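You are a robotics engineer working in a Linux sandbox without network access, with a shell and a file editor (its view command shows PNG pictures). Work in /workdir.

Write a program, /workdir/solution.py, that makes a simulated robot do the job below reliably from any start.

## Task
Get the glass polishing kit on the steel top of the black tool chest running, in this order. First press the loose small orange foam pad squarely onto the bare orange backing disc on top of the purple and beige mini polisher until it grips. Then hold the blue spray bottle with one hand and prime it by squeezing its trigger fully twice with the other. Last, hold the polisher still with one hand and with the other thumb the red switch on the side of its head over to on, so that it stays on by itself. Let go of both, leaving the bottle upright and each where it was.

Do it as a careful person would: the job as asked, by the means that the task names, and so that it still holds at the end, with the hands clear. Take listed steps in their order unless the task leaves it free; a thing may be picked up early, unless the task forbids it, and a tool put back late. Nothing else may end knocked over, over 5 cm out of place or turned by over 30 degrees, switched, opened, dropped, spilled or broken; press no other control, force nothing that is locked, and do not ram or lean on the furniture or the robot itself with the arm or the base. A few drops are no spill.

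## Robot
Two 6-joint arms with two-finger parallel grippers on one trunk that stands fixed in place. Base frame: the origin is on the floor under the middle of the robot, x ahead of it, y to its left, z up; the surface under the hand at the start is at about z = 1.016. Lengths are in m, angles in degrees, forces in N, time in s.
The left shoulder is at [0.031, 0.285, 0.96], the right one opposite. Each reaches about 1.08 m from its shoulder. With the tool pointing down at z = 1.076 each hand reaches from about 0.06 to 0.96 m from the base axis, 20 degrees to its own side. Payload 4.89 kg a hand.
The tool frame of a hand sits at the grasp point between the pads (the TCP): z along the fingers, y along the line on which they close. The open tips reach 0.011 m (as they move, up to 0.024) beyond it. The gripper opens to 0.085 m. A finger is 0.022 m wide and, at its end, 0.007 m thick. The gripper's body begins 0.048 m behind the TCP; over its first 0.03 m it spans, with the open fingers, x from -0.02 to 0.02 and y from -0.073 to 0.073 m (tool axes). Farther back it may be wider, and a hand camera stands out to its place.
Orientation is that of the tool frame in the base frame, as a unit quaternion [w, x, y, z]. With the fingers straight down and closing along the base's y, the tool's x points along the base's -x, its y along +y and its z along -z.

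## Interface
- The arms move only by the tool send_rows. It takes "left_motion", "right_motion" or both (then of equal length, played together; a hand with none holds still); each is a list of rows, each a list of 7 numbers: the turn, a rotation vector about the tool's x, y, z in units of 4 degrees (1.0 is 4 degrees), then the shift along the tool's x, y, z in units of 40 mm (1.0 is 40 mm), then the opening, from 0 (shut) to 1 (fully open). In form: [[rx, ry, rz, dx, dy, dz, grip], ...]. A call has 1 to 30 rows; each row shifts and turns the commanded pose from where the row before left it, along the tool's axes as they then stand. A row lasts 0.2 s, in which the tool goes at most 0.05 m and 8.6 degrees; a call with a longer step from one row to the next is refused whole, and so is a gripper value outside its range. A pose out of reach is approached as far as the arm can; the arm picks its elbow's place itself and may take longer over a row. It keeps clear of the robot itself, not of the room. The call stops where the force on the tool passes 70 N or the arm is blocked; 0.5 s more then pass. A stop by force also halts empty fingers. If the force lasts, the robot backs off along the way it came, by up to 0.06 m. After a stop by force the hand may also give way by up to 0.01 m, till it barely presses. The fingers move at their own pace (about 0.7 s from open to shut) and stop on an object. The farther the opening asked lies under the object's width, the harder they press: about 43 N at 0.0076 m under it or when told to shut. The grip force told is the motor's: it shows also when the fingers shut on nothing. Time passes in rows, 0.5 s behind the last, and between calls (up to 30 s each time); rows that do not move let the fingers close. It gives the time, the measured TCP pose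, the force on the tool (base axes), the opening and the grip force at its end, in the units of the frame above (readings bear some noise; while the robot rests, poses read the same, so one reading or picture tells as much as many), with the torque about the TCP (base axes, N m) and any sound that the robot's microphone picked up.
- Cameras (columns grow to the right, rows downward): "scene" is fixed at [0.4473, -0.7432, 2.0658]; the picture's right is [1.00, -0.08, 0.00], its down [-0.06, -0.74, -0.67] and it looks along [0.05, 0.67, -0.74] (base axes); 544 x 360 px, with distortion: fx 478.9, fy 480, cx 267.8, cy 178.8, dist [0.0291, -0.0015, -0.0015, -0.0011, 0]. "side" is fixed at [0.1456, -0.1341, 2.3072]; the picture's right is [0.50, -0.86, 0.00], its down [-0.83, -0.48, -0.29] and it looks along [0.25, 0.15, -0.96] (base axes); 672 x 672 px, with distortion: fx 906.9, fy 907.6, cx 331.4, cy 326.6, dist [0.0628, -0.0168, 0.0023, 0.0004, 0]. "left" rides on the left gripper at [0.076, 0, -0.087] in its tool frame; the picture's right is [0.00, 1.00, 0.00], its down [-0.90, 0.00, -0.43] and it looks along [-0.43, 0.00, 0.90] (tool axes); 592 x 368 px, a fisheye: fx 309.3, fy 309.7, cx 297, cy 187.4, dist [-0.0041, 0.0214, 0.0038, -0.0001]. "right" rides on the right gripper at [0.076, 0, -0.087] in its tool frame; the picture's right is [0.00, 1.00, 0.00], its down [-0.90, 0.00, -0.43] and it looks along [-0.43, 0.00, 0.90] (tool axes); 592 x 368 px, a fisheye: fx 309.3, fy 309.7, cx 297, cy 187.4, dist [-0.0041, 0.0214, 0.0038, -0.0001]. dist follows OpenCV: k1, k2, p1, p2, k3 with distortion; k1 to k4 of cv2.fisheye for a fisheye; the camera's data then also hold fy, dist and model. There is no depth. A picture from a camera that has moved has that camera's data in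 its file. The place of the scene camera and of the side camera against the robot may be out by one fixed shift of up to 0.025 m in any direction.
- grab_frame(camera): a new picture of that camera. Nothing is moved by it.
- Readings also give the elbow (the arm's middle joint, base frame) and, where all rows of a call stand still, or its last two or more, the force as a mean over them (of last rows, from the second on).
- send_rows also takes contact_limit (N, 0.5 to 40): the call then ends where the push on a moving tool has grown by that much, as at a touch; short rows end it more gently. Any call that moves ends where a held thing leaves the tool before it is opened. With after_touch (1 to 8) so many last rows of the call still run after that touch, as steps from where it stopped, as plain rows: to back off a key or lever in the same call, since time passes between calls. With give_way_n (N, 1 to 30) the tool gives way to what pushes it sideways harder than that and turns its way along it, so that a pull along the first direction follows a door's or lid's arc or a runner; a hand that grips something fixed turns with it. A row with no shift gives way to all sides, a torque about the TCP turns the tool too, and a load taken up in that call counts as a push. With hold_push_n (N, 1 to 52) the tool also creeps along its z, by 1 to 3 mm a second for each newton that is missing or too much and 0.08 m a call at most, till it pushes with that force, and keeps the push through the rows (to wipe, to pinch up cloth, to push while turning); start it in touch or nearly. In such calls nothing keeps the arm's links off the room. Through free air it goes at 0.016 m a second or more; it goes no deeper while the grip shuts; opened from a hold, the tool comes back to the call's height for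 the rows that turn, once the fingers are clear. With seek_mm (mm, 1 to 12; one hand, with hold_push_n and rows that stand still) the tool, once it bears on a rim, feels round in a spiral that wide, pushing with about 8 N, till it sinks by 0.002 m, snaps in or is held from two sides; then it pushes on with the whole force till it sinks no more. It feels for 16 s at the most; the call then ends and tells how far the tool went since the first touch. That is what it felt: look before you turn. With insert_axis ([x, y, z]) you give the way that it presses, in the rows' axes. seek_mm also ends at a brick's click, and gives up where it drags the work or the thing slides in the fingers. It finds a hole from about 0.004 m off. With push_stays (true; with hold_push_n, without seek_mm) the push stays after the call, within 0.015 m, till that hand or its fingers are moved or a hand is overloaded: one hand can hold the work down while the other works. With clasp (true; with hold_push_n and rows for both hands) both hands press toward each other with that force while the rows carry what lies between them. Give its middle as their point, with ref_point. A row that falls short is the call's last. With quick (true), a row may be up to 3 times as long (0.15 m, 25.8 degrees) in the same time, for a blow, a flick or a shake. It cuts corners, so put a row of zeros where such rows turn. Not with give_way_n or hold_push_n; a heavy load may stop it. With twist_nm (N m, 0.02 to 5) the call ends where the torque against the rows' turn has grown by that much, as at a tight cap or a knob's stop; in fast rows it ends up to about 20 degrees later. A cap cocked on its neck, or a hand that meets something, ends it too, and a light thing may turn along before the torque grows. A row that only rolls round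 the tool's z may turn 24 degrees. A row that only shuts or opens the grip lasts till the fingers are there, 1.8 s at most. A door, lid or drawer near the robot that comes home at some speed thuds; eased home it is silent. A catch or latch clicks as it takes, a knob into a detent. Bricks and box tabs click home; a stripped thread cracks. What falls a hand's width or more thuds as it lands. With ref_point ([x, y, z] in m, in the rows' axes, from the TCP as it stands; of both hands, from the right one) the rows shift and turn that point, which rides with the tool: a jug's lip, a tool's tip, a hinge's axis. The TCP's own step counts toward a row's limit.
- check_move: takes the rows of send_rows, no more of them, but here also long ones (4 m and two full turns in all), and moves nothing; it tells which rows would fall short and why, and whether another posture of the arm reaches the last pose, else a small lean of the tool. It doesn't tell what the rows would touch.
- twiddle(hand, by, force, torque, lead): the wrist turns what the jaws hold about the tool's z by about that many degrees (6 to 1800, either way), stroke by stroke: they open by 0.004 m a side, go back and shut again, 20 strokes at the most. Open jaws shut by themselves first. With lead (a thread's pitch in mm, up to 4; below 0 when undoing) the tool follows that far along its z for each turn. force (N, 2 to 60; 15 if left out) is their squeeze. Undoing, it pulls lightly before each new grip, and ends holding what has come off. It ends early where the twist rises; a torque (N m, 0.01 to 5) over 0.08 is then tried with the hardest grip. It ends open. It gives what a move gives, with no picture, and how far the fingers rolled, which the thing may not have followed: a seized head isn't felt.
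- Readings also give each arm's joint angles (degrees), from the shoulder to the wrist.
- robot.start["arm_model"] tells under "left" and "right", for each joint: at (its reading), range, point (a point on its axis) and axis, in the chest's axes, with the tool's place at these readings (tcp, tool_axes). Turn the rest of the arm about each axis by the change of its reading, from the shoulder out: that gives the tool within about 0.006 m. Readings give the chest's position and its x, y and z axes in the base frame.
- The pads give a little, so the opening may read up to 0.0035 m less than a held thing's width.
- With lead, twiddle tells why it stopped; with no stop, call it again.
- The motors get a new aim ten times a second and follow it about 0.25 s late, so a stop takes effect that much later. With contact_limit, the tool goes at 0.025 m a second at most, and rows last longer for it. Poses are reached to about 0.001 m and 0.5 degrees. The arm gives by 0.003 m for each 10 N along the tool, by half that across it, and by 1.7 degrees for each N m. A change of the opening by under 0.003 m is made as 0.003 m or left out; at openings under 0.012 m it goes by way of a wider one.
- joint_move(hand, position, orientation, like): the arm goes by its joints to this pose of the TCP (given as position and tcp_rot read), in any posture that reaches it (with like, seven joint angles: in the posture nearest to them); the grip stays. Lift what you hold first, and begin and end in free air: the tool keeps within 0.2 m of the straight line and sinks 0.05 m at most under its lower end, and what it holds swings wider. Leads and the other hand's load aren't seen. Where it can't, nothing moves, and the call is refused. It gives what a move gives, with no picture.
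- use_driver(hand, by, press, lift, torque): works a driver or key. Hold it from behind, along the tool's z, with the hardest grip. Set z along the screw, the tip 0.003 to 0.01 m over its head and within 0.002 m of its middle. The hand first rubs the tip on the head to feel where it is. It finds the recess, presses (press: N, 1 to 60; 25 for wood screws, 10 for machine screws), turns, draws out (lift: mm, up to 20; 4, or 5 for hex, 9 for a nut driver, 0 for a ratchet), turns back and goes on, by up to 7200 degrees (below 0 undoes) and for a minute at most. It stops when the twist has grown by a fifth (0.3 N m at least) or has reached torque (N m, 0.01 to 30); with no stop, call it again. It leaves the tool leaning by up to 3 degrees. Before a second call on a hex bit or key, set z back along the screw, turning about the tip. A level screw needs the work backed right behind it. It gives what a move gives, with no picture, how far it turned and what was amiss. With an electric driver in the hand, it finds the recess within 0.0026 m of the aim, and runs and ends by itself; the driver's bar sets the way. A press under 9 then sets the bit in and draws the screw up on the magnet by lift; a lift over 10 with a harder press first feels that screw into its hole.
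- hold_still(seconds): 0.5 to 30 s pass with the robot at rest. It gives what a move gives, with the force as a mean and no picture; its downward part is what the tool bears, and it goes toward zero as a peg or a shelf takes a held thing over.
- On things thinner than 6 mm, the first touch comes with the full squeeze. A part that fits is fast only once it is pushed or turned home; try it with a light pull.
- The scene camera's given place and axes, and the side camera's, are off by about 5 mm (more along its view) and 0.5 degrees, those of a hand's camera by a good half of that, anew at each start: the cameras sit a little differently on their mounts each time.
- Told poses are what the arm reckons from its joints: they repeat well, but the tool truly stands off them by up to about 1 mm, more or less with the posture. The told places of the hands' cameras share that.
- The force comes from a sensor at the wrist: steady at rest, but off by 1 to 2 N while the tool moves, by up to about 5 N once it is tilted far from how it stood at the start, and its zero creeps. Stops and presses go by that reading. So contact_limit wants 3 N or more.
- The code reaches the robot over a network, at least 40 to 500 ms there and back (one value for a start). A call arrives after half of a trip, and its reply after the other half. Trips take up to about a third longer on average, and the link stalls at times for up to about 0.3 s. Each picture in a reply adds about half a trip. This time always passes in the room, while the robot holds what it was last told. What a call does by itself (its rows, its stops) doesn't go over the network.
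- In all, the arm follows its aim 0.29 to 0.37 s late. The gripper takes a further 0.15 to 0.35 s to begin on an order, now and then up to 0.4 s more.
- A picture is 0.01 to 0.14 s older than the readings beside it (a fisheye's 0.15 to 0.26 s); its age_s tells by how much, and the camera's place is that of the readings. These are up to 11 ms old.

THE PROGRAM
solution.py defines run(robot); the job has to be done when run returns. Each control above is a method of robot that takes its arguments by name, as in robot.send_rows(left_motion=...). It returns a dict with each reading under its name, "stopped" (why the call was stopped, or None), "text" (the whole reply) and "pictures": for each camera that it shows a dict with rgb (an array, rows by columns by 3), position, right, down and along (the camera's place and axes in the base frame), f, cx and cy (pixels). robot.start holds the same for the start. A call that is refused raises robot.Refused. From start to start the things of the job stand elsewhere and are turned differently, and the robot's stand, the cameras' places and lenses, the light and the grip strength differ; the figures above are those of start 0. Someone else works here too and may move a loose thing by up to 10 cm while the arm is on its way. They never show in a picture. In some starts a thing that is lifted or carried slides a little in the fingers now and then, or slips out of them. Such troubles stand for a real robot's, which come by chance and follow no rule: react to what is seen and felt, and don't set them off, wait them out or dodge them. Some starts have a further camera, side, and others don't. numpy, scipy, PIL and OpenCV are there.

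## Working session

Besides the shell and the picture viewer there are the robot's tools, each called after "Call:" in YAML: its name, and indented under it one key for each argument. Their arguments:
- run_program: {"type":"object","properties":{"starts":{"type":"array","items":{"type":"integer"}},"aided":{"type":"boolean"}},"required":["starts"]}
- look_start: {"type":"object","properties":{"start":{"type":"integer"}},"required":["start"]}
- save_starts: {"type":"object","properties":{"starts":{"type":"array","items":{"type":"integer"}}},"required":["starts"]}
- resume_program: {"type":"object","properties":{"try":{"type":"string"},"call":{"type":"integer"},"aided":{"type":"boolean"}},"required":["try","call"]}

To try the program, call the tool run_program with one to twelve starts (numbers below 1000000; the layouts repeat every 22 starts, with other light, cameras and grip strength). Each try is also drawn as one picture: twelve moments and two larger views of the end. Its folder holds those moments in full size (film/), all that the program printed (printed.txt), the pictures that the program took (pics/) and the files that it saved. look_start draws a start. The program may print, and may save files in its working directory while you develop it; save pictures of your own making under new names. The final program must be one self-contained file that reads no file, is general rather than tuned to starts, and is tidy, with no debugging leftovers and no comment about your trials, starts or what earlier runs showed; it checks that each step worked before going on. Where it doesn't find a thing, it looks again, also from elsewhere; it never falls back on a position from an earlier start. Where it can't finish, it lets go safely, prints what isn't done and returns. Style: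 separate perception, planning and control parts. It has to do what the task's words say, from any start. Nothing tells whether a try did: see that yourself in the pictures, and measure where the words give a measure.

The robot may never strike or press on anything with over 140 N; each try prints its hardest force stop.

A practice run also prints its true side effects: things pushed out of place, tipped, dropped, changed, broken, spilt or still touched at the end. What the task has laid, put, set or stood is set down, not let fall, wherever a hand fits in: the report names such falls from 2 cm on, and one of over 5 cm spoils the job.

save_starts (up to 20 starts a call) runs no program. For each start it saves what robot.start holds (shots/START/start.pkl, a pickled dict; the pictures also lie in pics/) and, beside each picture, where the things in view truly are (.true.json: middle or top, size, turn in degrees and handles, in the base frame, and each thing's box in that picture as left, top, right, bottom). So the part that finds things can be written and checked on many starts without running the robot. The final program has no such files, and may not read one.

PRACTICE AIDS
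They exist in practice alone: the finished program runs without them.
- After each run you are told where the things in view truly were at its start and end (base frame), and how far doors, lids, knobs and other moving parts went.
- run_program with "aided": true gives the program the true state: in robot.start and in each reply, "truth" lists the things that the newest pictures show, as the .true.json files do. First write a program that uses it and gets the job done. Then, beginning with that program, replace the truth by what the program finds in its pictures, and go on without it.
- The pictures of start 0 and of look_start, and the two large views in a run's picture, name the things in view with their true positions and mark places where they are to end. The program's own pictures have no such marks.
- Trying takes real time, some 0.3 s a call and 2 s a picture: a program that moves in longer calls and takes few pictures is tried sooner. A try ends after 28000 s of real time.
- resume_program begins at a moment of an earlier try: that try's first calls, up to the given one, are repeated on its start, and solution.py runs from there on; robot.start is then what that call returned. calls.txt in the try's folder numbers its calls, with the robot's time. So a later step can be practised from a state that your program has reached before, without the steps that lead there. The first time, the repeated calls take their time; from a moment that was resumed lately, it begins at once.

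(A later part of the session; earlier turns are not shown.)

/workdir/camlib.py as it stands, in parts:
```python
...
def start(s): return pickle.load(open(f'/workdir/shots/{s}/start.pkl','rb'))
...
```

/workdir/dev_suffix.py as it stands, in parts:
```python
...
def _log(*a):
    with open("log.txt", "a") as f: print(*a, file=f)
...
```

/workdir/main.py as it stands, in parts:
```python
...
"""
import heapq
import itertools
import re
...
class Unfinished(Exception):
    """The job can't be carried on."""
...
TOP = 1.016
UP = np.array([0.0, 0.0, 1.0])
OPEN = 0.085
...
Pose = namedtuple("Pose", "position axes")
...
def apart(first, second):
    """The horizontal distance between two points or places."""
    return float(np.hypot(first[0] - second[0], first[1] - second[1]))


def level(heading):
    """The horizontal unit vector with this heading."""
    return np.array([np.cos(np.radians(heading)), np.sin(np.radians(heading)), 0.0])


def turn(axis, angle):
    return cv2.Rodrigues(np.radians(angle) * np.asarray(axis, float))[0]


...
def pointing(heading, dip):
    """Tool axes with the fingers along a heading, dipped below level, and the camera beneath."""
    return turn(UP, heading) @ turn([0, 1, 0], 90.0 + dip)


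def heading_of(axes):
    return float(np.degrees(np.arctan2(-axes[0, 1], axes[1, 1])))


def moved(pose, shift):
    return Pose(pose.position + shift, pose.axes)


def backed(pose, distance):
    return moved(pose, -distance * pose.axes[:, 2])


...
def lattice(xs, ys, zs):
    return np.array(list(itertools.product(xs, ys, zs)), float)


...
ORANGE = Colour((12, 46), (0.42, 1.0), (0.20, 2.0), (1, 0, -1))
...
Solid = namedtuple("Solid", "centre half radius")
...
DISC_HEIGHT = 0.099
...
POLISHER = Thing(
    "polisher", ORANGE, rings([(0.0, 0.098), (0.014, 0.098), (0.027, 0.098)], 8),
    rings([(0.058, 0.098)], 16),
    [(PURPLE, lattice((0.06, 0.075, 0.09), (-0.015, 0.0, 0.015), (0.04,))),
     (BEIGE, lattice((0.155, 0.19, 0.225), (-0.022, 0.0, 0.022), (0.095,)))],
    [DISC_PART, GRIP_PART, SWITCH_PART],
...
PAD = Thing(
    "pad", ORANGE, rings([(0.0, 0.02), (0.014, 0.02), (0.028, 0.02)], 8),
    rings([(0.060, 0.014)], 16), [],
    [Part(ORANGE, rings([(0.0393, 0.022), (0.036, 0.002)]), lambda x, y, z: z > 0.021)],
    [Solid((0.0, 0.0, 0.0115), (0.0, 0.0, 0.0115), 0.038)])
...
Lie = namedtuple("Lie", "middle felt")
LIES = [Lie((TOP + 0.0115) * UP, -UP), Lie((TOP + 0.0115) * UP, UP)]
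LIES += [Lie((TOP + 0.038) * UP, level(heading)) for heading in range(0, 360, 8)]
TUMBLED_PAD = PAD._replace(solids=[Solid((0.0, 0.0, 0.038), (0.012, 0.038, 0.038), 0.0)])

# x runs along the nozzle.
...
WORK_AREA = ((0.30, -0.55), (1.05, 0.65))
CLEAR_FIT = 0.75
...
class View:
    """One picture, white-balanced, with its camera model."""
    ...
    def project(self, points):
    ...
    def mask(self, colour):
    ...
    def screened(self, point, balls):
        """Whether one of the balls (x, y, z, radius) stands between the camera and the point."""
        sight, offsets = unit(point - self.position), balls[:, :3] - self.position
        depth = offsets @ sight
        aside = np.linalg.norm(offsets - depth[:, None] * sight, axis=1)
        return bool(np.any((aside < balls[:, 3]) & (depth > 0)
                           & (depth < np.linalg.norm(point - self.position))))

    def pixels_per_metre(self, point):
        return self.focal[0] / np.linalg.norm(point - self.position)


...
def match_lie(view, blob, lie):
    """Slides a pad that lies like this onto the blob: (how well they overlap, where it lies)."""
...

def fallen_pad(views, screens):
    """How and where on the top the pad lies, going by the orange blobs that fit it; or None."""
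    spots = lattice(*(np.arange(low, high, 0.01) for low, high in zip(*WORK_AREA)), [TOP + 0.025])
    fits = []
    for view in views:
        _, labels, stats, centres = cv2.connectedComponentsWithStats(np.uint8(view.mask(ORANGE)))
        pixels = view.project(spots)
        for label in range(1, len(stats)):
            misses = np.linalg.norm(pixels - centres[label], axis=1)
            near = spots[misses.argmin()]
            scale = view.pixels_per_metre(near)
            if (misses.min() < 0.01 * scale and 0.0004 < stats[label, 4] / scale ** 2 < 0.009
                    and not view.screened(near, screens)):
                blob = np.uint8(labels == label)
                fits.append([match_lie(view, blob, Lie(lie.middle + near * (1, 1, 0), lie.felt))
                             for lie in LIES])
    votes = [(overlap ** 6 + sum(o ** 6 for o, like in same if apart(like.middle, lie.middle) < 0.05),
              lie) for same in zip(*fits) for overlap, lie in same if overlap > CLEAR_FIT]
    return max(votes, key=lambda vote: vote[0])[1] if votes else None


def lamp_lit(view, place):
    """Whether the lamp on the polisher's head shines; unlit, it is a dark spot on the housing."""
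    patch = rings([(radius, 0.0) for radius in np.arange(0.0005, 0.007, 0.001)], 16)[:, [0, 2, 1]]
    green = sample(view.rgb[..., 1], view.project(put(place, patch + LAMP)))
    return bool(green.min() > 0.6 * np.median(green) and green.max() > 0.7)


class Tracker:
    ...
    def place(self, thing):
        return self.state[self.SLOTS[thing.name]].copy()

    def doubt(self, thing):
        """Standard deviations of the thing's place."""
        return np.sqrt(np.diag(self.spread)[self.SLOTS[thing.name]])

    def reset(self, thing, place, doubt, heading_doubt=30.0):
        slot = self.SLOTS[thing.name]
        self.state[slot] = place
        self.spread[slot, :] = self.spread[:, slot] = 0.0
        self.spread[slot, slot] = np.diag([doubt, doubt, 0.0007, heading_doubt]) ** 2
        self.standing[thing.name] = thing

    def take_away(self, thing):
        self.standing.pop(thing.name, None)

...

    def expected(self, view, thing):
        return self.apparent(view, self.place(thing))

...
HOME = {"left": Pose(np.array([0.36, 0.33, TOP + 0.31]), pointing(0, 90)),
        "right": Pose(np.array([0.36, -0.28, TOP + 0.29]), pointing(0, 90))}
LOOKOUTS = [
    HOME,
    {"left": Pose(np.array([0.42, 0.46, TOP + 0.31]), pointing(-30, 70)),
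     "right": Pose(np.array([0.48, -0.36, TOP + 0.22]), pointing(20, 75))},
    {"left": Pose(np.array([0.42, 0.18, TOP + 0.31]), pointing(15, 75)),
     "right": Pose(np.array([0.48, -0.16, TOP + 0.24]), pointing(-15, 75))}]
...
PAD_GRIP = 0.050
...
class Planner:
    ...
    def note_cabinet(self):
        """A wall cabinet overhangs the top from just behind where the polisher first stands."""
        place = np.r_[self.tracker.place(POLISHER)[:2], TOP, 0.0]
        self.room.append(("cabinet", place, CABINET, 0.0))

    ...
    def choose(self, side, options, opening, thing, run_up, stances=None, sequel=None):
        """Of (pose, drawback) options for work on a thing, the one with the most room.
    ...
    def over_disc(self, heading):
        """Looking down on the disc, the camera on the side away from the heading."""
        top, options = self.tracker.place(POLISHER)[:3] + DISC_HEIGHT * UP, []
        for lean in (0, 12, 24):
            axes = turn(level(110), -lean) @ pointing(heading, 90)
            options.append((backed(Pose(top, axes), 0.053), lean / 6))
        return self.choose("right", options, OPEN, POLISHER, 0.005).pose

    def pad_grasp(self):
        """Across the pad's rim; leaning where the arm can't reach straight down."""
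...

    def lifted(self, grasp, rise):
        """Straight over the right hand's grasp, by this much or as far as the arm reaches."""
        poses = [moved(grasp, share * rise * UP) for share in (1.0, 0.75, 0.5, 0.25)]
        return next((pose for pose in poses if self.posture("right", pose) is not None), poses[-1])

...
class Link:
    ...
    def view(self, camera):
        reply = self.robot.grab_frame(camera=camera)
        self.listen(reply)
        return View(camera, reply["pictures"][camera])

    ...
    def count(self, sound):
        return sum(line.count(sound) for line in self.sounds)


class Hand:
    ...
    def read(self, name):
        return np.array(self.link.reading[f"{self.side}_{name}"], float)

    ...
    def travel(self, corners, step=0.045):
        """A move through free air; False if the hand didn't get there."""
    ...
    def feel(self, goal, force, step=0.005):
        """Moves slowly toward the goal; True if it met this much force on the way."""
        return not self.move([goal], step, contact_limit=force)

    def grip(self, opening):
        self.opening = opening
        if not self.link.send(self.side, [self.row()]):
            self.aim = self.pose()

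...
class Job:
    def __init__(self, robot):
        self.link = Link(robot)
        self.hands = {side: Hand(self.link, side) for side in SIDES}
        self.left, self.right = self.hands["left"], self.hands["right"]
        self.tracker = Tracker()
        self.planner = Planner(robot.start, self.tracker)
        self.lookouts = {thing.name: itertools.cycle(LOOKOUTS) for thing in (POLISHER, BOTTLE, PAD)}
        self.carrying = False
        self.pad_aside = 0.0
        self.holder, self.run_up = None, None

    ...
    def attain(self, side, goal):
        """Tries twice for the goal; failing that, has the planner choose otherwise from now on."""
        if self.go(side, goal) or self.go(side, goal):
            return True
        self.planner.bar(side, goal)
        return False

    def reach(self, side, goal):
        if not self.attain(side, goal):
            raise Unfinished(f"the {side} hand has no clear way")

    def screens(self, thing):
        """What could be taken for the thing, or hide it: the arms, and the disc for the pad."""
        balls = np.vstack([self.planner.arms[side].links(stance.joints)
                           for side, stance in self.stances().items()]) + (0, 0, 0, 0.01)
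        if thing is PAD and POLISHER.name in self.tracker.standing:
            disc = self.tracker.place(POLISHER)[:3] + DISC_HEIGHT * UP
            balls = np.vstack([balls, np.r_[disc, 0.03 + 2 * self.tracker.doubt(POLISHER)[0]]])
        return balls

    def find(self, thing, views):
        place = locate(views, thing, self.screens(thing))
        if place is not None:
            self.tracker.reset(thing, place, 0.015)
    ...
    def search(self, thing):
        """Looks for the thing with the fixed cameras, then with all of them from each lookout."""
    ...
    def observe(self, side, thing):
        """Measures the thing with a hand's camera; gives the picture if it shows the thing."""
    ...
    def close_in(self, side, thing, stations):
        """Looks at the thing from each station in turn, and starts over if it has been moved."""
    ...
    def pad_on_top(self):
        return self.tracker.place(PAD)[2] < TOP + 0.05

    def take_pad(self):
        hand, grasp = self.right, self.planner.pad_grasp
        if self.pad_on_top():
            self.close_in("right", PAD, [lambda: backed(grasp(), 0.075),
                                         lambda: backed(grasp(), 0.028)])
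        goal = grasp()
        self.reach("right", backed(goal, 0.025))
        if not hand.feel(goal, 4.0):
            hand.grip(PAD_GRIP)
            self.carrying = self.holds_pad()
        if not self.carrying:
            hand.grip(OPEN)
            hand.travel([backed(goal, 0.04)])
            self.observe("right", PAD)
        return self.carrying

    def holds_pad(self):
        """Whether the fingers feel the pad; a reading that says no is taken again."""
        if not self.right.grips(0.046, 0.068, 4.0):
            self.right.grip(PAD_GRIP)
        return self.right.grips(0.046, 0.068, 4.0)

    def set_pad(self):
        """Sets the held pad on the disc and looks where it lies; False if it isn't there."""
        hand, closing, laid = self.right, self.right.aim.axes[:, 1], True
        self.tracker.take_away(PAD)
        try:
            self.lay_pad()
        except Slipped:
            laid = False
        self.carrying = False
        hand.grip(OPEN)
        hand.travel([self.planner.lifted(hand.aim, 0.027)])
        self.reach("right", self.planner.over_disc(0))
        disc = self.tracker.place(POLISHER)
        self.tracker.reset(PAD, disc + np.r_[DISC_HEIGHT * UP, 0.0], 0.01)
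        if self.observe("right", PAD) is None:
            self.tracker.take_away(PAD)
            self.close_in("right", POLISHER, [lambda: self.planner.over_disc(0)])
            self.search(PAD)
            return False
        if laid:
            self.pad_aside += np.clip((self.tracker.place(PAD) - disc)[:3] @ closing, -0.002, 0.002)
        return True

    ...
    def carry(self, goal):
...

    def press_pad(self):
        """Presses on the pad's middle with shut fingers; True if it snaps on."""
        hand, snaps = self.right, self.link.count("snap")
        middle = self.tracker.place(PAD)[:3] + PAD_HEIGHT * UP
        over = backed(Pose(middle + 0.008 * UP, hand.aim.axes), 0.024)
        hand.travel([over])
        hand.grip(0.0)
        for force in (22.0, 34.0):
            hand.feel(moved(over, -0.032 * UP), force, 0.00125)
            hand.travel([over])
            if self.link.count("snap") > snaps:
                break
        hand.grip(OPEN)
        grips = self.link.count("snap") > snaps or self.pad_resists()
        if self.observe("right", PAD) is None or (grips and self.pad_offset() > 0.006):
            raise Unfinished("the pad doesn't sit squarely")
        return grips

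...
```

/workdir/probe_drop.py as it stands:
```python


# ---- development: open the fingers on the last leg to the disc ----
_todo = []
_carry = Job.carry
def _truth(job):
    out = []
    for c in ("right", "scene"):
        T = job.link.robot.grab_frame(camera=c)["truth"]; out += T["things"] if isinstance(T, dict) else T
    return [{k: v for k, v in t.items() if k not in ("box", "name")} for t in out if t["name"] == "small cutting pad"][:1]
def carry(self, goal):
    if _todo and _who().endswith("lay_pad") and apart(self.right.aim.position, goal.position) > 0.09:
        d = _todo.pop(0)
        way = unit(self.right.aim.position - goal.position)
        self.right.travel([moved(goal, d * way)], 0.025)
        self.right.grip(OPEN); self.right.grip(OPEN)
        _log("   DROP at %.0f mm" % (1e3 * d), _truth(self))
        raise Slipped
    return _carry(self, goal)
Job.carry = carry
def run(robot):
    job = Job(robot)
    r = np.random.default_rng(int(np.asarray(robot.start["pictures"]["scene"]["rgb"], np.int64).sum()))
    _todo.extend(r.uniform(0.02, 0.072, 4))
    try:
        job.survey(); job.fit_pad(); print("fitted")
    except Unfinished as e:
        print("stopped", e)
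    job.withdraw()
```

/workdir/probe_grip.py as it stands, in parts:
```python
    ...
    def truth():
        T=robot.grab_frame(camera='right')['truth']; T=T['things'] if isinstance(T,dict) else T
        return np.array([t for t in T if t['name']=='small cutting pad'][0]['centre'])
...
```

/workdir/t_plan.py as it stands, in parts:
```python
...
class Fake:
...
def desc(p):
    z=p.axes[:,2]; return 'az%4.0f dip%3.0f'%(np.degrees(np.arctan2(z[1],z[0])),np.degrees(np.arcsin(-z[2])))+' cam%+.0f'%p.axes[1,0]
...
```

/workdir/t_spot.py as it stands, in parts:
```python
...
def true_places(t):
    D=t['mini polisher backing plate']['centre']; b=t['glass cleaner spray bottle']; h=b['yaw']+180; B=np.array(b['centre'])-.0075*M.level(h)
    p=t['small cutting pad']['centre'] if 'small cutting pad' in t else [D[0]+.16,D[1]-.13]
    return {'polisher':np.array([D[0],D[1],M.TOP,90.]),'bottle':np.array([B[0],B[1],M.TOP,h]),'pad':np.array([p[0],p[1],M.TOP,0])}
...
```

```bash
cd /workdir && python3 - <<'EOF'
p='main.py'; s=open(p).read()
def rep(a,b):
    global s
    assert s.count(a)==1,(s.count(a),a)
    s=s.replace(a,b)
rep('''def turn(axis, angle):''','''def bearing(vector):
    return float(np.degrees(np.arctan2(vector[1], vector[0])))


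def turn(axis, angle):''')
rep('''    return float(np.degrees(np.arctan2(-axes[0, 1], axes[1, 1])))
''','''    return bearing(np.cross(axes[:, 1], UP))
''')
rep('''TUMBLED_PAD = PAD._replace(solids=[Solid((0.0, 0.0, 0.038), (0.012, 0.038, 0.038), 0.0)])
''','''# On its rim, x along its axis.
STANDING_PAD = PAD._replace(solids=[Solid((0.0, 0.0, 0.038), (0.012, 0.038, 0.038), 0.0)])
''')
rep('''    votes = [(overlap ** 6 + sum(o ** 6 for o, like in same if apart(like.middle, lie.middle) < 0.05),
              lie) for same in zip(*fits) for overlap, lie in same if overlap > CLEAR_FIT]
''','''    votes = [(sum(overlap ** 6 for overlap, like in same if apart(like.middle, lie.middle) < 0.05)
              + own ** 6, lie) for same in zip(*fits) for own, lie in same if own > 0.65]
''')
rep('''    def expected(self, view, thing):''','''    def corrected(self, view):
        """A hand camera's picture with the camera's mounting error taken out of its place."""
        view.position = view.position + view.axes @ self.state[self.SLOTS[view.camera]]
        return view

    def expected(self, view, thing):''')
rep('''    def lifted(self, grasp, rise):''','''    def fallen_pad_grasp(self, lie):
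        """Across the rim; an overturned pad is taken at a slant, so that it can be turned far."""
        if lie.felt[2] < -0.5:
            return self.pad_grasp()
        if lie.felt[2] > 0.5:
            options = [(Pose(lie.middle + 0.008 * UP, pointing(heading, dip)), (150 - dip) / 10)
                       for heading, dip in itertools.product(range(-150, 180, 30), (150, 140, 130))]
        else:
            upright = [pointing(bearing(lie.felt) + flip, 90) for flip in (180, 0)]
            options = [(Pose(lie.middle, turn(level(110), -lean) @ axes), lean / 12)
                       for axes, lean in itertools.product(upright, (0, 12, 24))]
        options = [(backed(pose, 0.007), drawback) for pose, drawback in options]
        return self.choose("right", options, OPEN, PAD, 0.075).pose

    def pad_tipping(self, felt, spot):
        """The held pad on its rim at the spot, leaning toward its felt (given in tool axes)."""
        options = []
        for heading, dip in itertools.product(range(-150, 180, 30), (40, 50, 60, 120, 130)):
            axes = pointing(heading, dip)
            options.append((Pose(spot + 0.040 * UP, axes),
                            20 * max(0.0, 0.6 + (axes @ felt)[2]) + abs(heading) / 90))
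        return self.choose("right", options, OPEN, PAD, 0.06).pose

    def lifted(self, grasp, rise):''')
rep('''        self.pad_aside = 0.0
''','''        self.pad_aside, self.pad_spot = 0.0, None
''')
rep('''        hand, grasp = self.right, self.planner.pad_grasp
        if self.pad_on_top():
            self.close_in("right", PAD, [lambda: backed(grasp(), 0.075),
                                         lambda: backed(grasp(), 0.028)])
        goal = grasp()
        self.reach("right", backed(goal, 0.025))
        if not hand.feel(goal, 4.0):
            hand.grip(PAD_GRIP)
            self.carrying = self.holds_pad()
        if not self.carrying:
            hand.grip(OPEN)
            hand.travel([backed(goal, 0.04)])
            self.observe("right", PAD)
        return self.carrying
''','''        grasp = self.planner.pad_grasp
        if self.pad_on_top():
            self.close_in("right", PAD, [lambda: backed(grasp(), 0.075),
                                         lambda: backed(grasp(), 0.028)])
        if self.pad_spot is None:
            self.pad_spot = self.tracker.place(PAD)[:3]
        if not self.pinch_pad(grasp(), 0.025):
            self.observe("right", PAD)
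        return self.carrying

    def pinch_pad(self, grasp, run_up):
        hand = self.right
        self.reach("right", backed(grasp, run_up))
        if not hand.feel(grasp, 4.0):
            hand.grip(PAD_GRIP)
            self.carrying = self.holds_pad()
        if not self.carrying:
            hand.grip(OPEN)
            hand.travel([backed(grasp, run_up + 0.015)])
        return self.carrying
''')
rep('''            self.close_in("right", POLISHER, [lambda: self.planner.over_disc(0)])
            self.search(PAD)
            return False
''','''            self.close_in("right", POLISHER, [lambda: self.planner.over_disc(0)])
            self.recover_pad()
            return False
''')
rep('''    def press_pad(self):''','''    def recover_pad(self):
        """Finds the fallen pad and, if it has tumbled, turns it until it lies on its felt."""
        lookouts, lie = itertools.cycle(LOOKOUTS), None
        for _ in range(16):
            if lie is None:
                self.reach("right", next(lookouts)["right"])
                lie = self.note_lie([self.link.view(camera) for camera in self.link.cameras])
                continue
            rough = lie
            if not self.attain("right", backed(self.planner.fallen_pad_grasp(rough), 0.075)):
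                continue
            lie = self.note_lie([self.tracker.corrected(self.link.view("right"))])
            if lie is None or lie.felt @ rough.felt < 0.95 or apart(lie.middle, rough.middle) > 0.01:
                continue
            if lie.felt[2] < -0.5:
                return
            self.turn_pad(lie)
            lie = None
        raise Unfinished("the fallen pad can't be found lying on its felt")

    def note_lie(self, views):
        lie = fallen_pad(views, self.screens(PAD))
        if lie is not None:
            self.tracker.reset(PAD if lie.felt[2] else STANDING_PAD,
                               np.r_[lie.middle[:2], TOP, bearing(lie.felt)], 0.006)
        return lie

    def turn_pad(self, lie):
        """Takes the tumbled pad to where it first lay and tips it toward its felt."""
        hand, grasp = self.right, self.planner.fallen_pad_grasp(lie)
        if not self.pinch_pad(grasp, 0.055):
            return
        self.tracker.take_away(PAD)
        tipped = self.planner.pad_tipping(grasp.axes.T @ lie.felt, self.pad_spot)
        with contextlib.suppress(Slipped):
            self.carry(self.planner.lifted(grasp, 0.06))
            self.carry(moved(tipped, 0.04 * UP))
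            hand.feel(moved(tipped, -0.01 * UP), 3.0)
        self.carrying = False
        hand.grip(OPEN)
        hand.travel([backed(hand.aim, 0.07)])

    def press_pad(self):''')
rep('''import heapq
''','''import contextlib
import heapq
''')
open(p,'w').write(s)
EOF
cat > t_turn.py <<'EOF'
import main as M, camlib as C, numpy as np, sys, time
from t_plan import Fake, desc
from t_spot import true_places
rng=np.random.default_rng(0); bad=0
for s in (0,1,2,3,6,15):
    T=true_places(C.truth(s)); out=[]
    for k in range(8):
        J=M.Job(Fake(C.start(s)))
        for th in (M.POLISHER,M.BOTTLE): J.tracker.reset(th,T[th.name],.001,1)
        J.planner.note_cabinet(); J.reach('left',M.HOME['left']); J.reach('right',M.HOME['right']); J.pad_spot=T['pad'][:3]
        p=T['polisher'][:3]+rng.uniform(.11,.28)*M.level(rng.uniform(-120,10))
        lie=M.Lie(p+.0115*M.UP,M.UP) if k%2 else M.Lie(p+.038*M.UP,M.level(rng.uniform(0,360)))
        J.tracker.reset(M.PAD if k%2 else M.STANDING_PAD,np.r_[p,M.bearing(lie.felt)],.006); t=time.time()
        try:
            g=J.planner.fallen_pad_grasp(lie); J.reach('right',M.backed(g,.075)); pt=J.planner.pad_tipping; r={}
            def f(felt,spot): r['p']=pt(felt,spot); r['z']=(r['p'].axes@felt)[2]; return r['p']
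            J.planner.pad_tipping=f; J.turn_pad(lie); J.reach('right',M.HOME['right'])
            out.append('%s %s>%s z%.2f'%('over' if k%2 else 'edge',desc(g)[:13],desc(r['p'])[:13],r['z']))
        except (M.Unfinished,AssertionError) as e: out.append('FAIL %s %s %r'%('over' if k%2 else 'edge',np.round(p[:2],2),e))
    print(s,' | '.join(out))
EOF
time python3 t_turn.py
```

```text
0 edge az  15 dip 90>az  90 dip 50 z-0.64 | over az 120 dip 30>az   0 dip 40 z-0.34 | edge az  83 dip 90>az   0 dip 50 z-0.64 | over az  60 dip 30>az   0 dip 40 z-0.34 | edge az 129 dip 90>az   0 dip 50 z-0.64 | over az 120 dip 30>az   0 dip 40 z-0.34 | edge az  15 dip 90>az   0 dip 50 z-0.64 | over az  90 dip 30>az   0 dip 40 z-0.34
1 edge az  61 dip 90>az   0 dip 50 z-0.64 | over az  90 dip 30>az   0 dip 40 z-0.34 | edge az  20 dip 66>az   0 dip 50 z-0.88 | over az  90 dip 30>az   0 dip 40 z-0.34 | edge az  49 dip 90>az  90 dip 50 z-0.64 | over az  90 dip 30>az   0 dip 40 z-0.34 | edge az -40 dip 90>az  90 dip 50 z-0.64 | over az  90 dip 30>az   0 dip 40 z-0.34
2 edge az  34 dip 90>az   0 dip 50 z-0.64 | over az  90 dip 30>az   0 dip 40 z-0.34 | edge az  44 dip 90>az   0 dip 50 z-0.64 | over az  90 dip 30>az   0 dip 40 z-0.34 | edge az -44 dip 90>az  90 dip 50 z-0.64 | over az  60 dip 30>az   0 dip 40 z-0.34 | edge az 107 dip 90>az   0 dip 50 z-0.64 | over az  90 dip 30>az   0 dip 40 z-0.34
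3 edge az  33 dip 90>az  90 dip 50 z-0.64 | over az  90 dip 30>az   0 dip 40 z-0.34 | edge az -21 dip 90>az  90 dip 50 z-0.64 | over az  90 dip 30>az   0 dip 40 z-0.34 | edge az  20 dip 78>az  90 dip 50 z-0.52 | over az  90 dip 30>az   0 dip 40 z-0.34 | edge az  -2 dip 90>az  90 dip 50 z-0.64 | over az  90 dip 30>az   0 dip 40 z-0.34
6 edge az  20 dip 78>az   0 dip 40 z-0.62 | over az  90 dip 30>az   0 dip 40 z-0.34 | edge az  20 dip 66>az  90 dip 50 z-0.84 | over az  90 dip 30>az   0 dip 40 z-0.34 | FAIL edge [0.97 0.01] Unfinished("the right hand can't reach the pad") | over az  60 dip 30>az   0 dip 40 z-0.34 | edge az -10 dip 90>az  90 dip 50 z-0.64 | over az  60 dip 30>az   0 dip 40 z-0.34
15 edge az -71 dip 90>az  90 dip 50 z-0.64 | over az  90 dip 30>az   0 dip 40 z-0.34 | edge az -25 dip 90>az  90 dip 50 z-0.64 | over az  90 dip 30>az   0 dip 40 z-0.34 | edge az-101 dip 90>az  90 dip 50 z-0.64 | over az  90 dip 30>az   0 dip 40 z-0.34 | edge az  20 dip 66>az  90 dip 50 z-0.90 | over az  90 dip 30>az   0 dip 40 z-0.34
real	0m17.662s
user	0m17.709s
sys	0m0.061s
```

```bash
cd /workdir && cat >> probe_drop.py <<'EOF'
_note = Job.note_lie
def note_lie(self, views):
    lie = _note(self, views)
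    _log("   LIE", len(views), lie and (lie.middle, round(bearing(lie.felt)), lie.felt[2])); return lie
Job.note_lie = note_lie
_turn_pad = Job.turn_pad
def turn_pad(self, lie):
    _turn_pad(self, lie); _log("   TURNED", _truth(self))
Job.turn_pad = turn_pad
EOF
sed -i 's/r.uniform(0.02, 0.072, 4)/r.uniform(0.02, 0.072, 3)/' probe_drop.py; cat main.py dev_suffix.py probe_drop.py > solution.py && python3 -c "import solution" && echo ok
```

```text
ok
```

Call:
run_program:
  starts: [1,3,4,9,15]
  aided: true

```text
start 1: the program ran to its end; ended at 289 s after 161 calls; force stops 0; side effects: none; picture: runs/023_start1/film.png
truly, at the start (base frame, m): mini polisher backing plate middle [0.7, -0.07, 1.108], turned to 0.0 degrees (shut 0.0, open 360.0); glass cleaner spray bottle middle [0.735, 0.361, 1.128], turned 92.0 degrees; spray trigger middle [0.737, 0.326, 1.192], turned to -0.0 degrees (shut 0.0, open 18.0); mini polisher middle [0.7, 0.031, 1.058], turned -90.0 degrees; mini polisher switch middle [0.659, -0.07, 1.046], turned to -7.0 degrees (shut -7.0, open 7.0); pack charge button middle [0.688, 0.151, 1.12], slid to -0.0 (shut 0.0, open 0.003); battery pack two middle [0.7, 0.121, 1.088], turned -90.0 degrees; mini polisher speed dial middle [0.7, 0.191, 1.038], turned to 0.0 degrees (shut 0.0, open 135.0); chest key middle [0.57, -0.258, 1.02], turned -90.0 degrees; chest lock knob middle [0.479, -0.035, 0.947], turned to 0.0 degrees (shut 0.0, open 90.0)
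truly, at the end (base frame, m): mini polisher backing plate middle [0.7, -0.07, 1.108], turned to 0.1 degrees (shut 0.0, open 360.0); glass cleaner spray bottle middle [0.735, 0.361, 1.128], turned 92.0 degrees; spray trigger middle [0.737, 0.326, 1.192], turned to -0.0 degrees (shut 0.0, open 18.0); mini polisher middle [0.7, 0.03, 1.058], turned -90.0 degrees; mini polisher switch middle [0.659, -0.07, 1.046], turned to -7.0 degrees (shut -7.0, open 7.0); chest key middle [0.57, -0.258, 1.02], turned -90.0 degrees; pack charge button middle [0.688, 0.151, 1.12], slid to -0.0 (shut 0.0, open 0.003); small cutting pad middle [0.7, -0.07, 1.125], turned 153.0 degrees
truly, parts that move: mini polisher backing plate turns from 0 (shut) to 360 (open) degrees: 0 at the start, 0 to 0.1 on the way, 0.1 at the end; spray trigger turns from 0 (shut) to 18 (open) degrees: -0 at the start, -0 to -0 on the way, -0 at the end; mini polisher switch turns from -7 (shut) to 7 (open) degrees: -7 at the start, -7 to -7 on the way, -7 at the end; pack charge button slides from 0 (shut) to 3 (open) mm: -0 at the start, -0 to -0 on the way, -0 at the end; mini polisher speed dial turns from 0 (shut) to 135 (open) degrees: 0 at the start, 0 to 0 on the way, 0 at the end; chest lock knob turns from 0 (shut) to 90 (open) degrees: 0 at the start, 0 to 0 on the way, 0 at the end; tablet power key slides from 0 (shut) to 3 (open) mm: -0 at the start, -0 to -0 on the way, -0 at the end; wide top chest drawer slides from 0 (shut) to 464 (open) mm: 0 at the start, 0 to 0 on the way, 0 at the end
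fitted

start 3: the program ran to its end; ended at 276 s after 174 calls; force stops 0; side effects: none; picture: runs/023_start3/film.png
truly, at the start (base frame, m): mini polisher backing plate middle [0.65, -0.12, 1.108], turned to 0.0 degrees (shut 0.0, open 360.0); glass cleaner spray bottle middle [0.505, 0.156, 1.128], turned 50.0 degrees; spray trigger middle [0.483, 0.13, 1.192], turned to -0.0 degrees (shut 0.0, open 18.0); mini polisher middle [0.65, -0.019, 1.058], turned -90.0 degrees; mini polisher switch middle [0.609, -0.12, 1.046], turned to -7.0 degrees (shut -7.0, open 7.0); chest key middle [0.52, -0.308, 1.02], turned -90.0 degrees; pack charge button middle [0.638, 0.101, 1.12], slid to -0.0 (shut 0.0, open 0.003); battery pack two middle [0.65, 0.071, 1.088], turned -90.0 degrees; chest lock knob middle [0.429, -0.085, 0.947], turned to 0.0 degrees (shut 0.0, open 90.0); mini polisher speed dial middle [0.65, 0.141, 1.038], turned to 0.0 degrees (shut 0.0, open 135.0)
truly, at the end (base frame, m): mini polisher backing plate middle [0.651, -0.12, 1.108], turned to -0.0 degrees (shut 0.0, open 360.0); glass cleaner spray bottle middle [0.505, 0.156, 1.128], turned 50.0 degrees; spray trigger middle [0.483, 0.13, 1.192], turned to -0.0 degrees (shut 0.0, open 18.0); mini polisher middle [0.65, -0.019, 1.058], turned -90.0 degrees; mini polisher switch middle [0.61, -0.12, 1.046], turned to -7.0 degrees (shut -7.0, open 7.0); chest key middle [0.52, -0.308, 1.02], turned -90.0 degrees; small cutting pad middle [0.651, -0.12, 1.125], turned 155.0 degrees; pack charge button middle [0.638, 0.101, 1.12], slid to -0.0 (shut 0.0, open 0.003); chest lock knob middle [0.429, -0.085, 0.947], turned to 0.0 degrees (shut 0.0, open 90.0)
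truly, parts that move: mini polisher backing plate turns from 0 (shut) to 360 (open) degrees: 0 at the start, 0 to 0 on the way, -0 at the end; spray trigger turns from 0 (shut) to 18 (open) degrees: -0 at the start, -0 to -0 on the way, -0 at the end; mini polisher switch turns from -7 (shut) to 7 (open) degrees: -7 at the start, -7 to -7 on the way, -7 at the end; pack charge button slides from 0 (shut) to 3 (open) mm: -0 at the start, -0 to -0 on the way, -0 at the end; chest lock knob turns from 0 (shut) to 90 (open) degrees: 0 at the start, 0 to 0 on the way, 0 at the end; mini polisher speed dial turns from 0 (shut) to 135 (open) degrees: 0 at the start, 0 to 0 on the way, 0 at the end; tablet power key slides from 0 (shut) to 3 (open) mm: -0 at the start, -0 to -0 on the way, -0 at the end; wide top chest drawer slides from 0 (shut) to 464 (open) mm: 0 at the start, 0 to 0 on the way, 0 at the end
fitted

start 4: the program ran to its end; ended at 262 s after 177 calls; force stops 0; side effects: none; picture: runs/023_start4/film.png
truly, at the start (base frame, m): mini polisher backing plate middle [0.6, -0.07, 1.108], turned to 0.0 degrees (shut 0.0, open 360.0); glass cleaner spray bottle middle [0.432, 0.165, 1.128], turned 107.0 degrees; spray trigger middle [0.442, 0.132, 1.192], turned to -0.0 degrees (shut 0.0, open 18.0); mini polisher middle [0.6, 0.031, 1.058], turned -90.0 degrees; mini polisher switch middle [0.559, -0.07, 1.046], turned to -7.0 degrees (shut -7.0, open 7.0); pack charge button middle [0.588, 0.151, 1.12], slid to -0.0 (shut 0.0, open 0.003); battery pack two middle [0.6, 0.121, 1.088], turned -90.0 degrees; mini polisher speed dial middle [0.6, 0.191, 1.038], turned to 0.0 degrees (shut 0.0, open 135.0); chest key middle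 [0.47, -0.258, 1.02], turned -90.0 degrees; chest lock knob middle [0.379, -0.035, 0.947], turned to 0.0 degrees (shut 0.0, open 90.0)
truly, at the end (base frame, m): mini polisher backing plate middle [0.601, -0.07, 1.108], turned to -0.0 degrees (shut 0.0, open 360.0); glass cleaner spray bottle middle [0.432, 0.165, 1.128], turned 107.0 degrees; spray trigger middle [0.442, 0.132, 1.192], turned to -0.0 degrees (shut 0.0, open 18.0); mini polisher middle [0.601, 0.03, 1.058], turned -90.0 degrees; mini polisher switch middle [0.56, -0.07, 1.046], turned to -7.0 degrees (shut -7.0, open 7.0); chest key middle [0.47, -0.258, 1.02], turned -90.0 degrees; pack charge button middle [0.588, 0.151, 1.12], slid to -0.0 (shut 0.0, open 0.003); small cutting pad middle [0.601, -0.07, 1.125], turned -91.0 degrees; battery pack two middle [0.6, 0.121, 1.088], turned -90.0 degrees; mini polisher speed dial middle [0.6, 0.191, 1.038], turned to 0.0 degrees (shut 0.0, open 135.0); chest lock knob middle [0.379, -0.035, 0.947], turned to 0.0 degrees (shut 0.0, open 90.0)
truly, parts that move: mini polisher backing plate turns from 0 (shut) to 360 (open) degrees: 0 at the start, -0.1 to 0 on the way, -0 at the end; spray trigger turns from 0 (shut) to 18 (open) degrees: -0 at the start, -0 to -0 on the way, -0 at the end; mini polisher switch turns from -7 (shut) to 7 (open) degrees: -7 at the start, -7 to -7 on the way, -7 at the end; pack charge button slides from 0 (shut) to 3 (open) mm: -0 at the start, -0 to -0 on the way, -0 at the end; mini polisher speed dial turns from 0 (shut) to 135 (open) degrees: 0 at the start, 0 to 0 on the way, 0 at the end; chest lock knob turns from 0 (shut) to 90 (open) degrees: 0 at the start, 0 to 0 on the way, 0 at the end; tablet power key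 slides from 0 (shut) to 3 (open) mm: -0 at the start, -0 to -0 on the way, -0 at the end; wide top chest drawer slides from 0 (shut) to 464 (open) mm: 0 at the start, 0 to 0 on the way, 0 at the end
fitted

start 9: the program ran to its end; ended at 232 s after 171 calls; force stops 0; side effects: none; picture: runs/023_start9/film.png
truly, at the start (base frame, m): mini polisher backing plate middle [0.65, -0.07, 1.108], turned to 0.0 degrees (shut 0.0, open 360.0); glass cleaner spray bottle middle [0.611, 0.355, 1.128], turned 89.0 degrees; spray trigger middle [0.61, 0.321, 1.192], turned to -0.0 degrees (shut 0.0, open 18.0); mini polisher middle [0.65, 0.03, 1.058], turned -90.0 degrees; mini polisher switch middle [0.609, -0.07, 1.046], turned to -7.0 degrees (shut -7.0, open 7.0); chest key middle [0.52, -0.259, 1.02], turned -90.0 degrees; pack charge button middle [0.638, 0.151, 1.12], slid to -0.0 (shut 0.0, open 0.003); chest lock knob middle [0.429, -0.035, 0.947], turned to 0.0 degrees (shut 0.0, open 90.0); battery pack two middle [0.65, 0.121, 1.088], turned -90.0 degrees; mini polisher speed dial middle [0.65, 0.191, 1.038], turned to 0.0 degrees (shut 0.0, open 135.0)
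truly, at the end (base frame, m): mini polisher backing plate middle [0.65, -0.07, 1.108], turned to 0.0 degrees (shut 0.0, open 360.0); glass cleaner spray bottle middle [0.611, 0.355, 1.128], turned 89.0 degrees; spray trigger middle [0.61, 0.321, 1.192], turned to -0.0 degrees (shut 0.0, open 18.0); mini polisher middle [0.65, 0.03, 1.058], turned -90.0 degrees; mini polisher switch middle [0.609, -0.07, 1.046], turned to -7.0 degrees (shut -7.0, open 7.0); chest key middle [0.52, -0.259, 1.02], turned -90.0 degrees; pack charge button middle [0.638, 0.151, 1.12], slid to -0.0 (shut 0.0, open 0.003); small cutting pad middle [0.65, -0.07, 1.125], turned 52.0 degrees; battery pack two middle [0.65, 0.121, 1.088], turned -90.0 degrees; mini polisher speed dial middle [0.65, 0.191, 1.038], turned to 0.0 degrees (shut 0.0, open 135.0); chest lock knob middle [0.429, -0.035, 0.947], turned to 0.0 degrees (shut 0.0, open 90.0)
truly, parts that move: mini polisher backing plate turns from 0 (shut) to 360 (open) degrees: 0 at the start, 0 to 0 on the way, 0 at the end; spray trigger turns from 0 (shut) to 18 (open) degrees: -0 at the start, -0 to -0 on the way, -0 at the end; mini polisher switch turns from -7 (shut) to 7 (open) degrees: -7 at the start, -7 to -7 on the way, -7 at the end; pack charge button slides from 0 (shut) to 3 (open) mm: -0 at the start, -0 to -0 on the way, -0 at the end; chest lock knob turns from 0 (shut) to 90 (open) degrees: 0 at the start, 0 to 0 on the way, 0 at the end; mini polisher speed dial turns from 0 (shut) to 135 (open) degrees: 0 at the start, 0 to 0 on the way, 0 at the end; tablet power key slides from 0 (shut) to 3 (open) mm: -0 at the start, -0 to -0 on the way, -0 at the end; wide top chest drawer slides from 0 (shut) to 464 (open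) mm: 0 at the start, 0 to 0 on the way, 0 at the end
fitted

start 15: the program ran to its end; ended at 210 s after 159 calls; force stops 0; side effects: small pad tipped; picture: runs/023_start15/film.png
truly, at the start (base frame, m): mini polisher backing plate middle [0.7, -0.12, 1.108], turned to 0.0 degrees (shut 0.0, open 360.0); glass cleaner spray bottle middle [0.584, 0.221, 1.128], turned 72.0 degrees; spray trigger middle [0.573, 0.188, 1.192], turned to -0.0 degrees (shut 0.0, open 18.0); mini polisher middle [0.7, -0.02, 1.058], turned -90.0 degrees; mini polisher switch middle [0.659, -0.12, 1.046], turned to -7.0 degrees (shut -7.0, open 7.0); chest key middle [0.57, -0.309, 1.02], turned -90.0 degrees; chest lock knob middle [0.479, -0.085, 0.947], turned to 0.0 degrees (shut 0.0, open 90.0); pack charge button middle [0.688, 0.101, 1.12], slid to -0.0 (shut 0.0, open 0.003); battery pack two middle [0.7, 0.071, 1.088], turned -90.0 degrees; mini polisher speed dial middle [0.7, 0.141, 1.038], turned to 0.0 degrees (shut 0.0, open 135.0)
truly, at the end (base frame, m): mini polisher backing plate middle [0.7, -0.12, 1.108], turned to -0.0 degrees (shut 0.0, open 360.0); glass cleaner spray bottle middle [0.584, 0.221, 1.128], turned 72.0 degrees; spray trigger middle [0.573, 0.188, 1.192], turned to -0.0 degrees (shut 0.0, open 18.0); mini polisher middle [0.7, -0.02, 1.058], turned -90.0 degrees; mini polisher switch middle [0.659, -0.12, 1.046], turned to -7.0 degrees (shut -7.0, open 7.0); chest key middle [0.57, -0.309, 1.02], turned -90.0 degrees; chest lock knob middle [0.479, -0.085, 0.947], turned to 0.0 degrees (shut 0.0, open 90.0)
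truly, parts that move: mini polisher backing plate turns from 0 (shut) to 360 (open) degrees: 0 at the start, 0 to 0 on the way, -0 at the end; spray trigger turns from 0 (shut) to 18 (open) degrees: -0 at the start, -0 to -0 on the way, -0 at the end; mini polisher switch turns from -7 (shut) to 7 (open) degrees: -7 at the start, -7 to -7 on the way, -7 at the end; chest lock knob turns from 0 (shut) to 90 (open) degrees: 0 at the start, 0 to 0 on the way, 0 at the end; pack charge button slides from 0 (shut) to 3 (open) mm: -0 at the start, -0 to -0 on the way, -0 at the end; mini polisher speed dial turns from 0 (shut) to 135 (open) degrees: 0 at the start, 0 to 0 on the way, 0 at the end; tablet power key slides from 0 (shut) to 3 (open) mm: -0 at the start, -0 to -0 on the way, -0 at the end; wide top chest drawer slides from 0 (shut) to 464 (open) mm: 0 at the start, 0 to 0 on the way, 0 at the end
stopped the fallen pad can't be found lying on its felt
```

```bash
cd /workdir && cat > t_turnlog.py <<'EOF'
import sys,glob,re
for f in sorted(glob.glob(sys.argv[1]+'/log.txt')):
    o=[]
    for l in open(f):
        t=re.search(r"'centre': \[(.*?)\].*?(?:'tilt': (\d+)|$)",l)
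        if 'DROP' in l: o.append('\n   DROP%s(%s)'%(l.split()[2], t and '%s t%s'%(t.group(1),t.group(2) or 0)))
        elif 'TURNED' in l: o.append('TURNED(%s)'%(t and 't%s'%(t.group(2) or 0)))
        elif 'LIE' in l:
            m=re.search(r'LIE (\d) \(array\(\[(.*?)\]\), (-?\d+), np.float64\((.*?)\)',l)
            o.append('L'+l.split()[1]+':'+('none' if not m else {-1:'flat',1:'over',0:'e'+m.group(3)}[round(float(m.group(4)))]))
        elif 'left the tool' in l: o.append('LOST')
        elif 'pinch_pad right' in l and 'TOUCH' in l: o.append('touch')
        elif 'thud' in l: o.append('thud')
        elif 'snap' in l: o.append('snap')
    print(f,' '.join(o))
EOF
python3 t_turnlog.py 'runs/023_*'
```

```text
runs/023_start1/log.txt 
   DROP40(0.923, -0.234, 1.027 t0) L4:flat L1:flat L1:flat 
   DROP61(0.798, -0.148, 1.027 t180) L4:over L1:over TURNED(t0) L4:flat L1:flat L1:flat 
   DROP72(0.816, -0.185, 1.027 t180) L4:over L1:over TURNED(t0) L4:flat L1:flat L1:flat snap
runs/023_start15/log.txt 
   DROP47(0.744, -0.369, 1.054 t90) L4:e176 L1:e176 TURNED(t0) L4:flat L1:flat 
   DROP50(0.803, -0.176, 1.027 t180) L4:over L1:over TURNED(t0) L4:flat L1:flat 
   DROP57(0.731, -0.205, 1.054 t90) L4:e152 L1:e152 L1:flat L1:e152 L1:flat L1:e152 L1:flat L1:e152 L1:flat L1:e152 L1:flat L1:e152 L1:flat L1:e152 L1:flat L1:e152
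runs/023_start3/log.txt 
   DROP41(0.786, -0.178, 1.027 t180) L4:over L1:over TURNED(t0) L4:flat L1:flat 
   DROP70(0.665, -0.259, 1.054 t90) L4:e144 L1:e144 TURNED(t0) L4:flat L1:flat 
   DROP61(0.705, -0.161, 1.053 t90) L4:e152 L1:e160 L1:e152 TURNED(t0) L4:flat L1:flat snap
runs/023_start4/log.txt 
   DROP48(0.728, -0.135, 1.027 t180) L4:over L1:over TURNED(t0) L4:flat L1:flat L1:flat 
   DROP45(0.723, -0.12, 1.027 t180) L4:over L1:over TURNED(t0) L4:flat L1:flat L1:flat 
   DROP55(0.624, -0.162, 1.054 t90) L4:e152 L1:e144 L1:e144 TURNED(t0) L4:flat L1:flat L1:flat snap
runs/023_start9/log.txt 
   DROP69(0.685, -0.19, 1.054 t90) L4:e152 L1:e152 TURNED(t0) L4:flat L1:flat 
   DROP56(0.788, -0.172, 1.027 t180) L4:over L1:over TURNED(t0) L4:flat L1:flat 
   DROP47(0.775, -0.169, 1.027 t180) L4:over L1:over TURNED(t0) L4:flat L1:flat snap
```

```bash
cd /workdir && python3 - <<'EOF'
import glob,cv2,numpy as np,json,main as M
fs=sorted(glob.glob('runs/023_start15/pics/*_right.png'))[-3:-1]; ims=[]
_m=M.match_lie; R=[]
def m(v,b,l):
    r=_m(v,b,l); R.append(r); return r
M.match_lie=m
for f in fs:
    j=json.load(open(f[:-4]+'.json')); im=cv2.imread(f); j['rgb']=im[:,:,::-1]; v=M.View('right',j); R.clear()
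    M.fallen_pad([v],np.array([[.7,-.12,M.TOP+.099,.032]])); R.sort(key=lambda r:-r[0])
    print(f,v.position,[(round(o,2),round(M.bearing(l.felt)),l.felt[2]) for o,l in R[:5]]); ims.append(im)
cv2.imwrite('v/edge.png',cv2.resize(np.hstack(ims),None,fx=.7,fy=.7))
EOF
```

```text
runs/023_start15/pics/177_right.png [ 0.721  -0.3095  1.1819] [(np.float64(0.94), 152, np.float64(0.0)), (np.float64(0.88), 144, np.float64(0.0)), (np.float64(0.81), 160, np.float64(0.0)), (np.float64(0.79), 136, np.float64(0.0)), (np.float64(0.71), 128, np.float64(0.0))]
runs/023_start15/pics/179_right.png [ 0.7962 -0.2411  1.2216] [(np.float64(0.83), -180, np.float64(-1.0)), (np.float64(0.75), 160, np.float64(0.0)), (np.float64(0.74), 136, np.float64(0.0)), (np.float64(0.73), 168, np.float64(0.0)), (np.float64(0.73), 144, np.float64(0.0))]
```

View /workdir/v/edge.png

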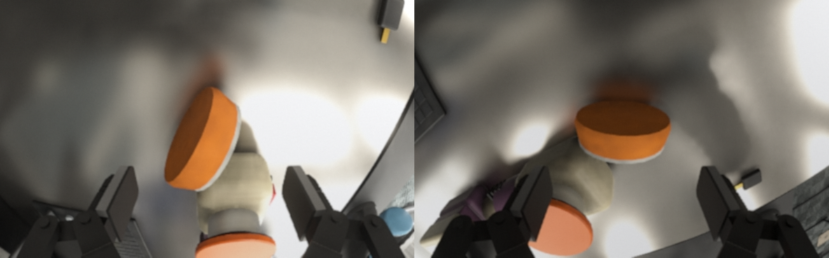

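```bash
cd /workdir && python3 - <<'EOF'
p='main.py'; s=open(p).read()
def rep(a,b):
    global s
    assert s.count(a)==1,(s.count(a),a)
    s=s.replace(a,b)
a=s.index('def fallen_pad(views, screens):'); b=s.index('def lamp_lit(')
s=s[:a]+'''def fallen_pad(views, screens):
    """How the pad lies on the top by all the pictures, and where by the closest one; or None."""
    spots = lattice(*(np.arange(low, high, 0.01) for low, high in zip(*WORK_AREA)), [TOP + 0.025])
    scales, fits = [], []
    for view in views:
        _, labels, stats, centres = cv2.connectedComponentsWithStats(np.uint8(view.mask(ORANGE)))
        pixels = view.project(spots)
        for label in range(1, len(stats)):
            misses = np.linalg.norm(pixels - centres[label], axis=1)
            near = spots[misses.argmin()]
            scale = view.pixels_per_metre(near)
            area = stats[label, cv2.CC_STAT_AREA] / scale ** 2
            on_top = misses.min() < 0.01 * scale and not view.screened(near, screens)
            if on_top and 0.0004 < area < 0.009:
                blob = np.uint8(labels == label)
                scales.append(scale)
                fits.append([match_lie(view, blob, Lie(lie.middle + near * (1, 1, 0), lie.felt))
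                             for lie in LIES])
    best, found = (0.0, 0.0), None
    for alike in zip(*fits):
        for scale, (overlap, lie) in zip(scales, alike):
            support = sum(share ** 6 for share, fit in alike if apart(fit.middle, lie.middle) < 0.05)
            if overlap > 0.65 and (support, overlap * scale) > best:
                best, found = (support, overlap * scale), lie
    return found


'''+s[b:]
a=s.index('    def recover_pad(self):'); b=s.index('    def turn_pad(self, lie):')
s=s[:a]+'''    def recover_pad(self):
        """Finds the fallen pad and, if it has tumbled, turns it until it lies on its felt."""
        for lookout in 3 * LOOKOUTS:
            self.reach("right", lookout["right"])
            lie = self.study_lie()
            if lie is not None and lie.felt[2] < 0:
                return
            if lie is not None:
                self.turn_pad(lie)
        raise Unfinished("the fallen pad can't be found lying on its felt")

    def study_lie(self):
        """How the fallen pad lies, seen by all cameras and then from close by; None if unclear."""
        views, rough = [self.link.view(camera) for camera in self.link.cameras], None
        for _ in range(5):
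            lie = fallen_pad(views, self.disc_screen())
            if lie is None:
                break
            self.tracker.reset(PAD if lie.felt[2] else STANDING_PAD,
                               np.r_[lie.middle[:2], TOP, bearing(lie.felt)], 0.006)
            if rough and lie.felt @ rough.felt > 0.95 and apart(lie.middle, rough.middle) < 0.015:
                return lie
            if self.attain("right", backed(self.planner.fallen_pad_grasp(lie), 0.075)):
                views.append(self.tracker.corrected(self.link.view("right")))
                rough = lie
        return None

'''+s[b:]
rep('''        if thing is PAD and POLISHER.name in self.tracker.standing:
            disc = self.tracker.place(POLISHER)[:3] + DISC_HEIGHT * UP
            balls = np.vstack([balls, np.r_[disc, 0.03 + 2 * self.tracker.doubt(POLISHER)[0]]])
        return balls
''','''        if thing is PAD and POLISHER.name in self.tracker.standing:
            balls = np.vstack([balls, self.disc_screen()])
        return balls

    def disc_screen(self):
        disc = self.tracker.place(POLISHER)[:3] + DISC_HEIGHT * UP
        return np.array([[*disc, 0.03 + 2 * self.tracker.doubt(POLISHER)[0]]])
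''')
rep('''        if lie.felt[2] < -0.5:
            return self.pad_grasp()
        if lie.felt[2] > 0.5:
''','''        if lie.felt[2] < 0:
            return self.pad_grasp()
        if lie.felt[2] > 0:
''')
open(p,'w').write(s)
p='probe_drop.py'; s=open(p).read()
a=s.index('_note = Job.note_lie'); b=s.index('_turn_pad =')
s=s[:a]+'''_fallen = fallen_pad
def fallen_pad(views, screens):
    lie = _fallen(views, screens)
    _log("   LIE", len(views), lie and (lie.middle, round(bearing(lie.felt)), lie.felt[2])); return lie
'''+s[b:]
s=s.replace('r.uniform(0.02, 0.072, 3)','r.uniform(0.01, 0.072, 3)')
open(p,'w').write(s)
EOF
awk 'length>100{print FNR": "length": "$0}' main.py; python3 - <<'EOF'
import sys; sys.path.insert(0,'/workdir')
import glob,cv2,numpy as np,json,main as M
fs=[f for f in sorted(glob.glob('/workdir/runs/023_start15/pics/*.png'))][-21:]; V=[]
for f in fs:
    j=json.load(open(f[:-4]+'.json')); j['rgb']=cv2.imread(f)[:,:,::-1]; V.append(M.View(f.split('_')[-1][:-4],j))
k=[v.camera for v in V].index('side')+1
for n in (k,k+1,k+2): 
    l=M.fallen_pad(V[k-4:n],np.array([[.7,-.12,M.TOP+.099,.032]])); print([v.camera for v in V[k-4:n]],l.middle.round(3),round(M.bearing(l.felt)),l.felt[2])
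EOF
cat main.py dev_suffix.py probe_drop.py > solution.py && python3 -c "import solution" && echo ok
```

```text
494: 101:             support = sum(share ** 6 for share, fit in alike if apart(fit.middle, lie.middle) < 0.05)
['scene', 'right', 'left', 'side'] [ 0.716 -0.203  1.054] 152 0.0
['scene', 'right', 'left', 'side', 'right'] [ 0.732 -0.207  1.054] 152 0.0
['scene', 'right', 'left', 'side', 'right', 'right'] [ 0.732 -0.207  1.054] 152 0.0
ok
```

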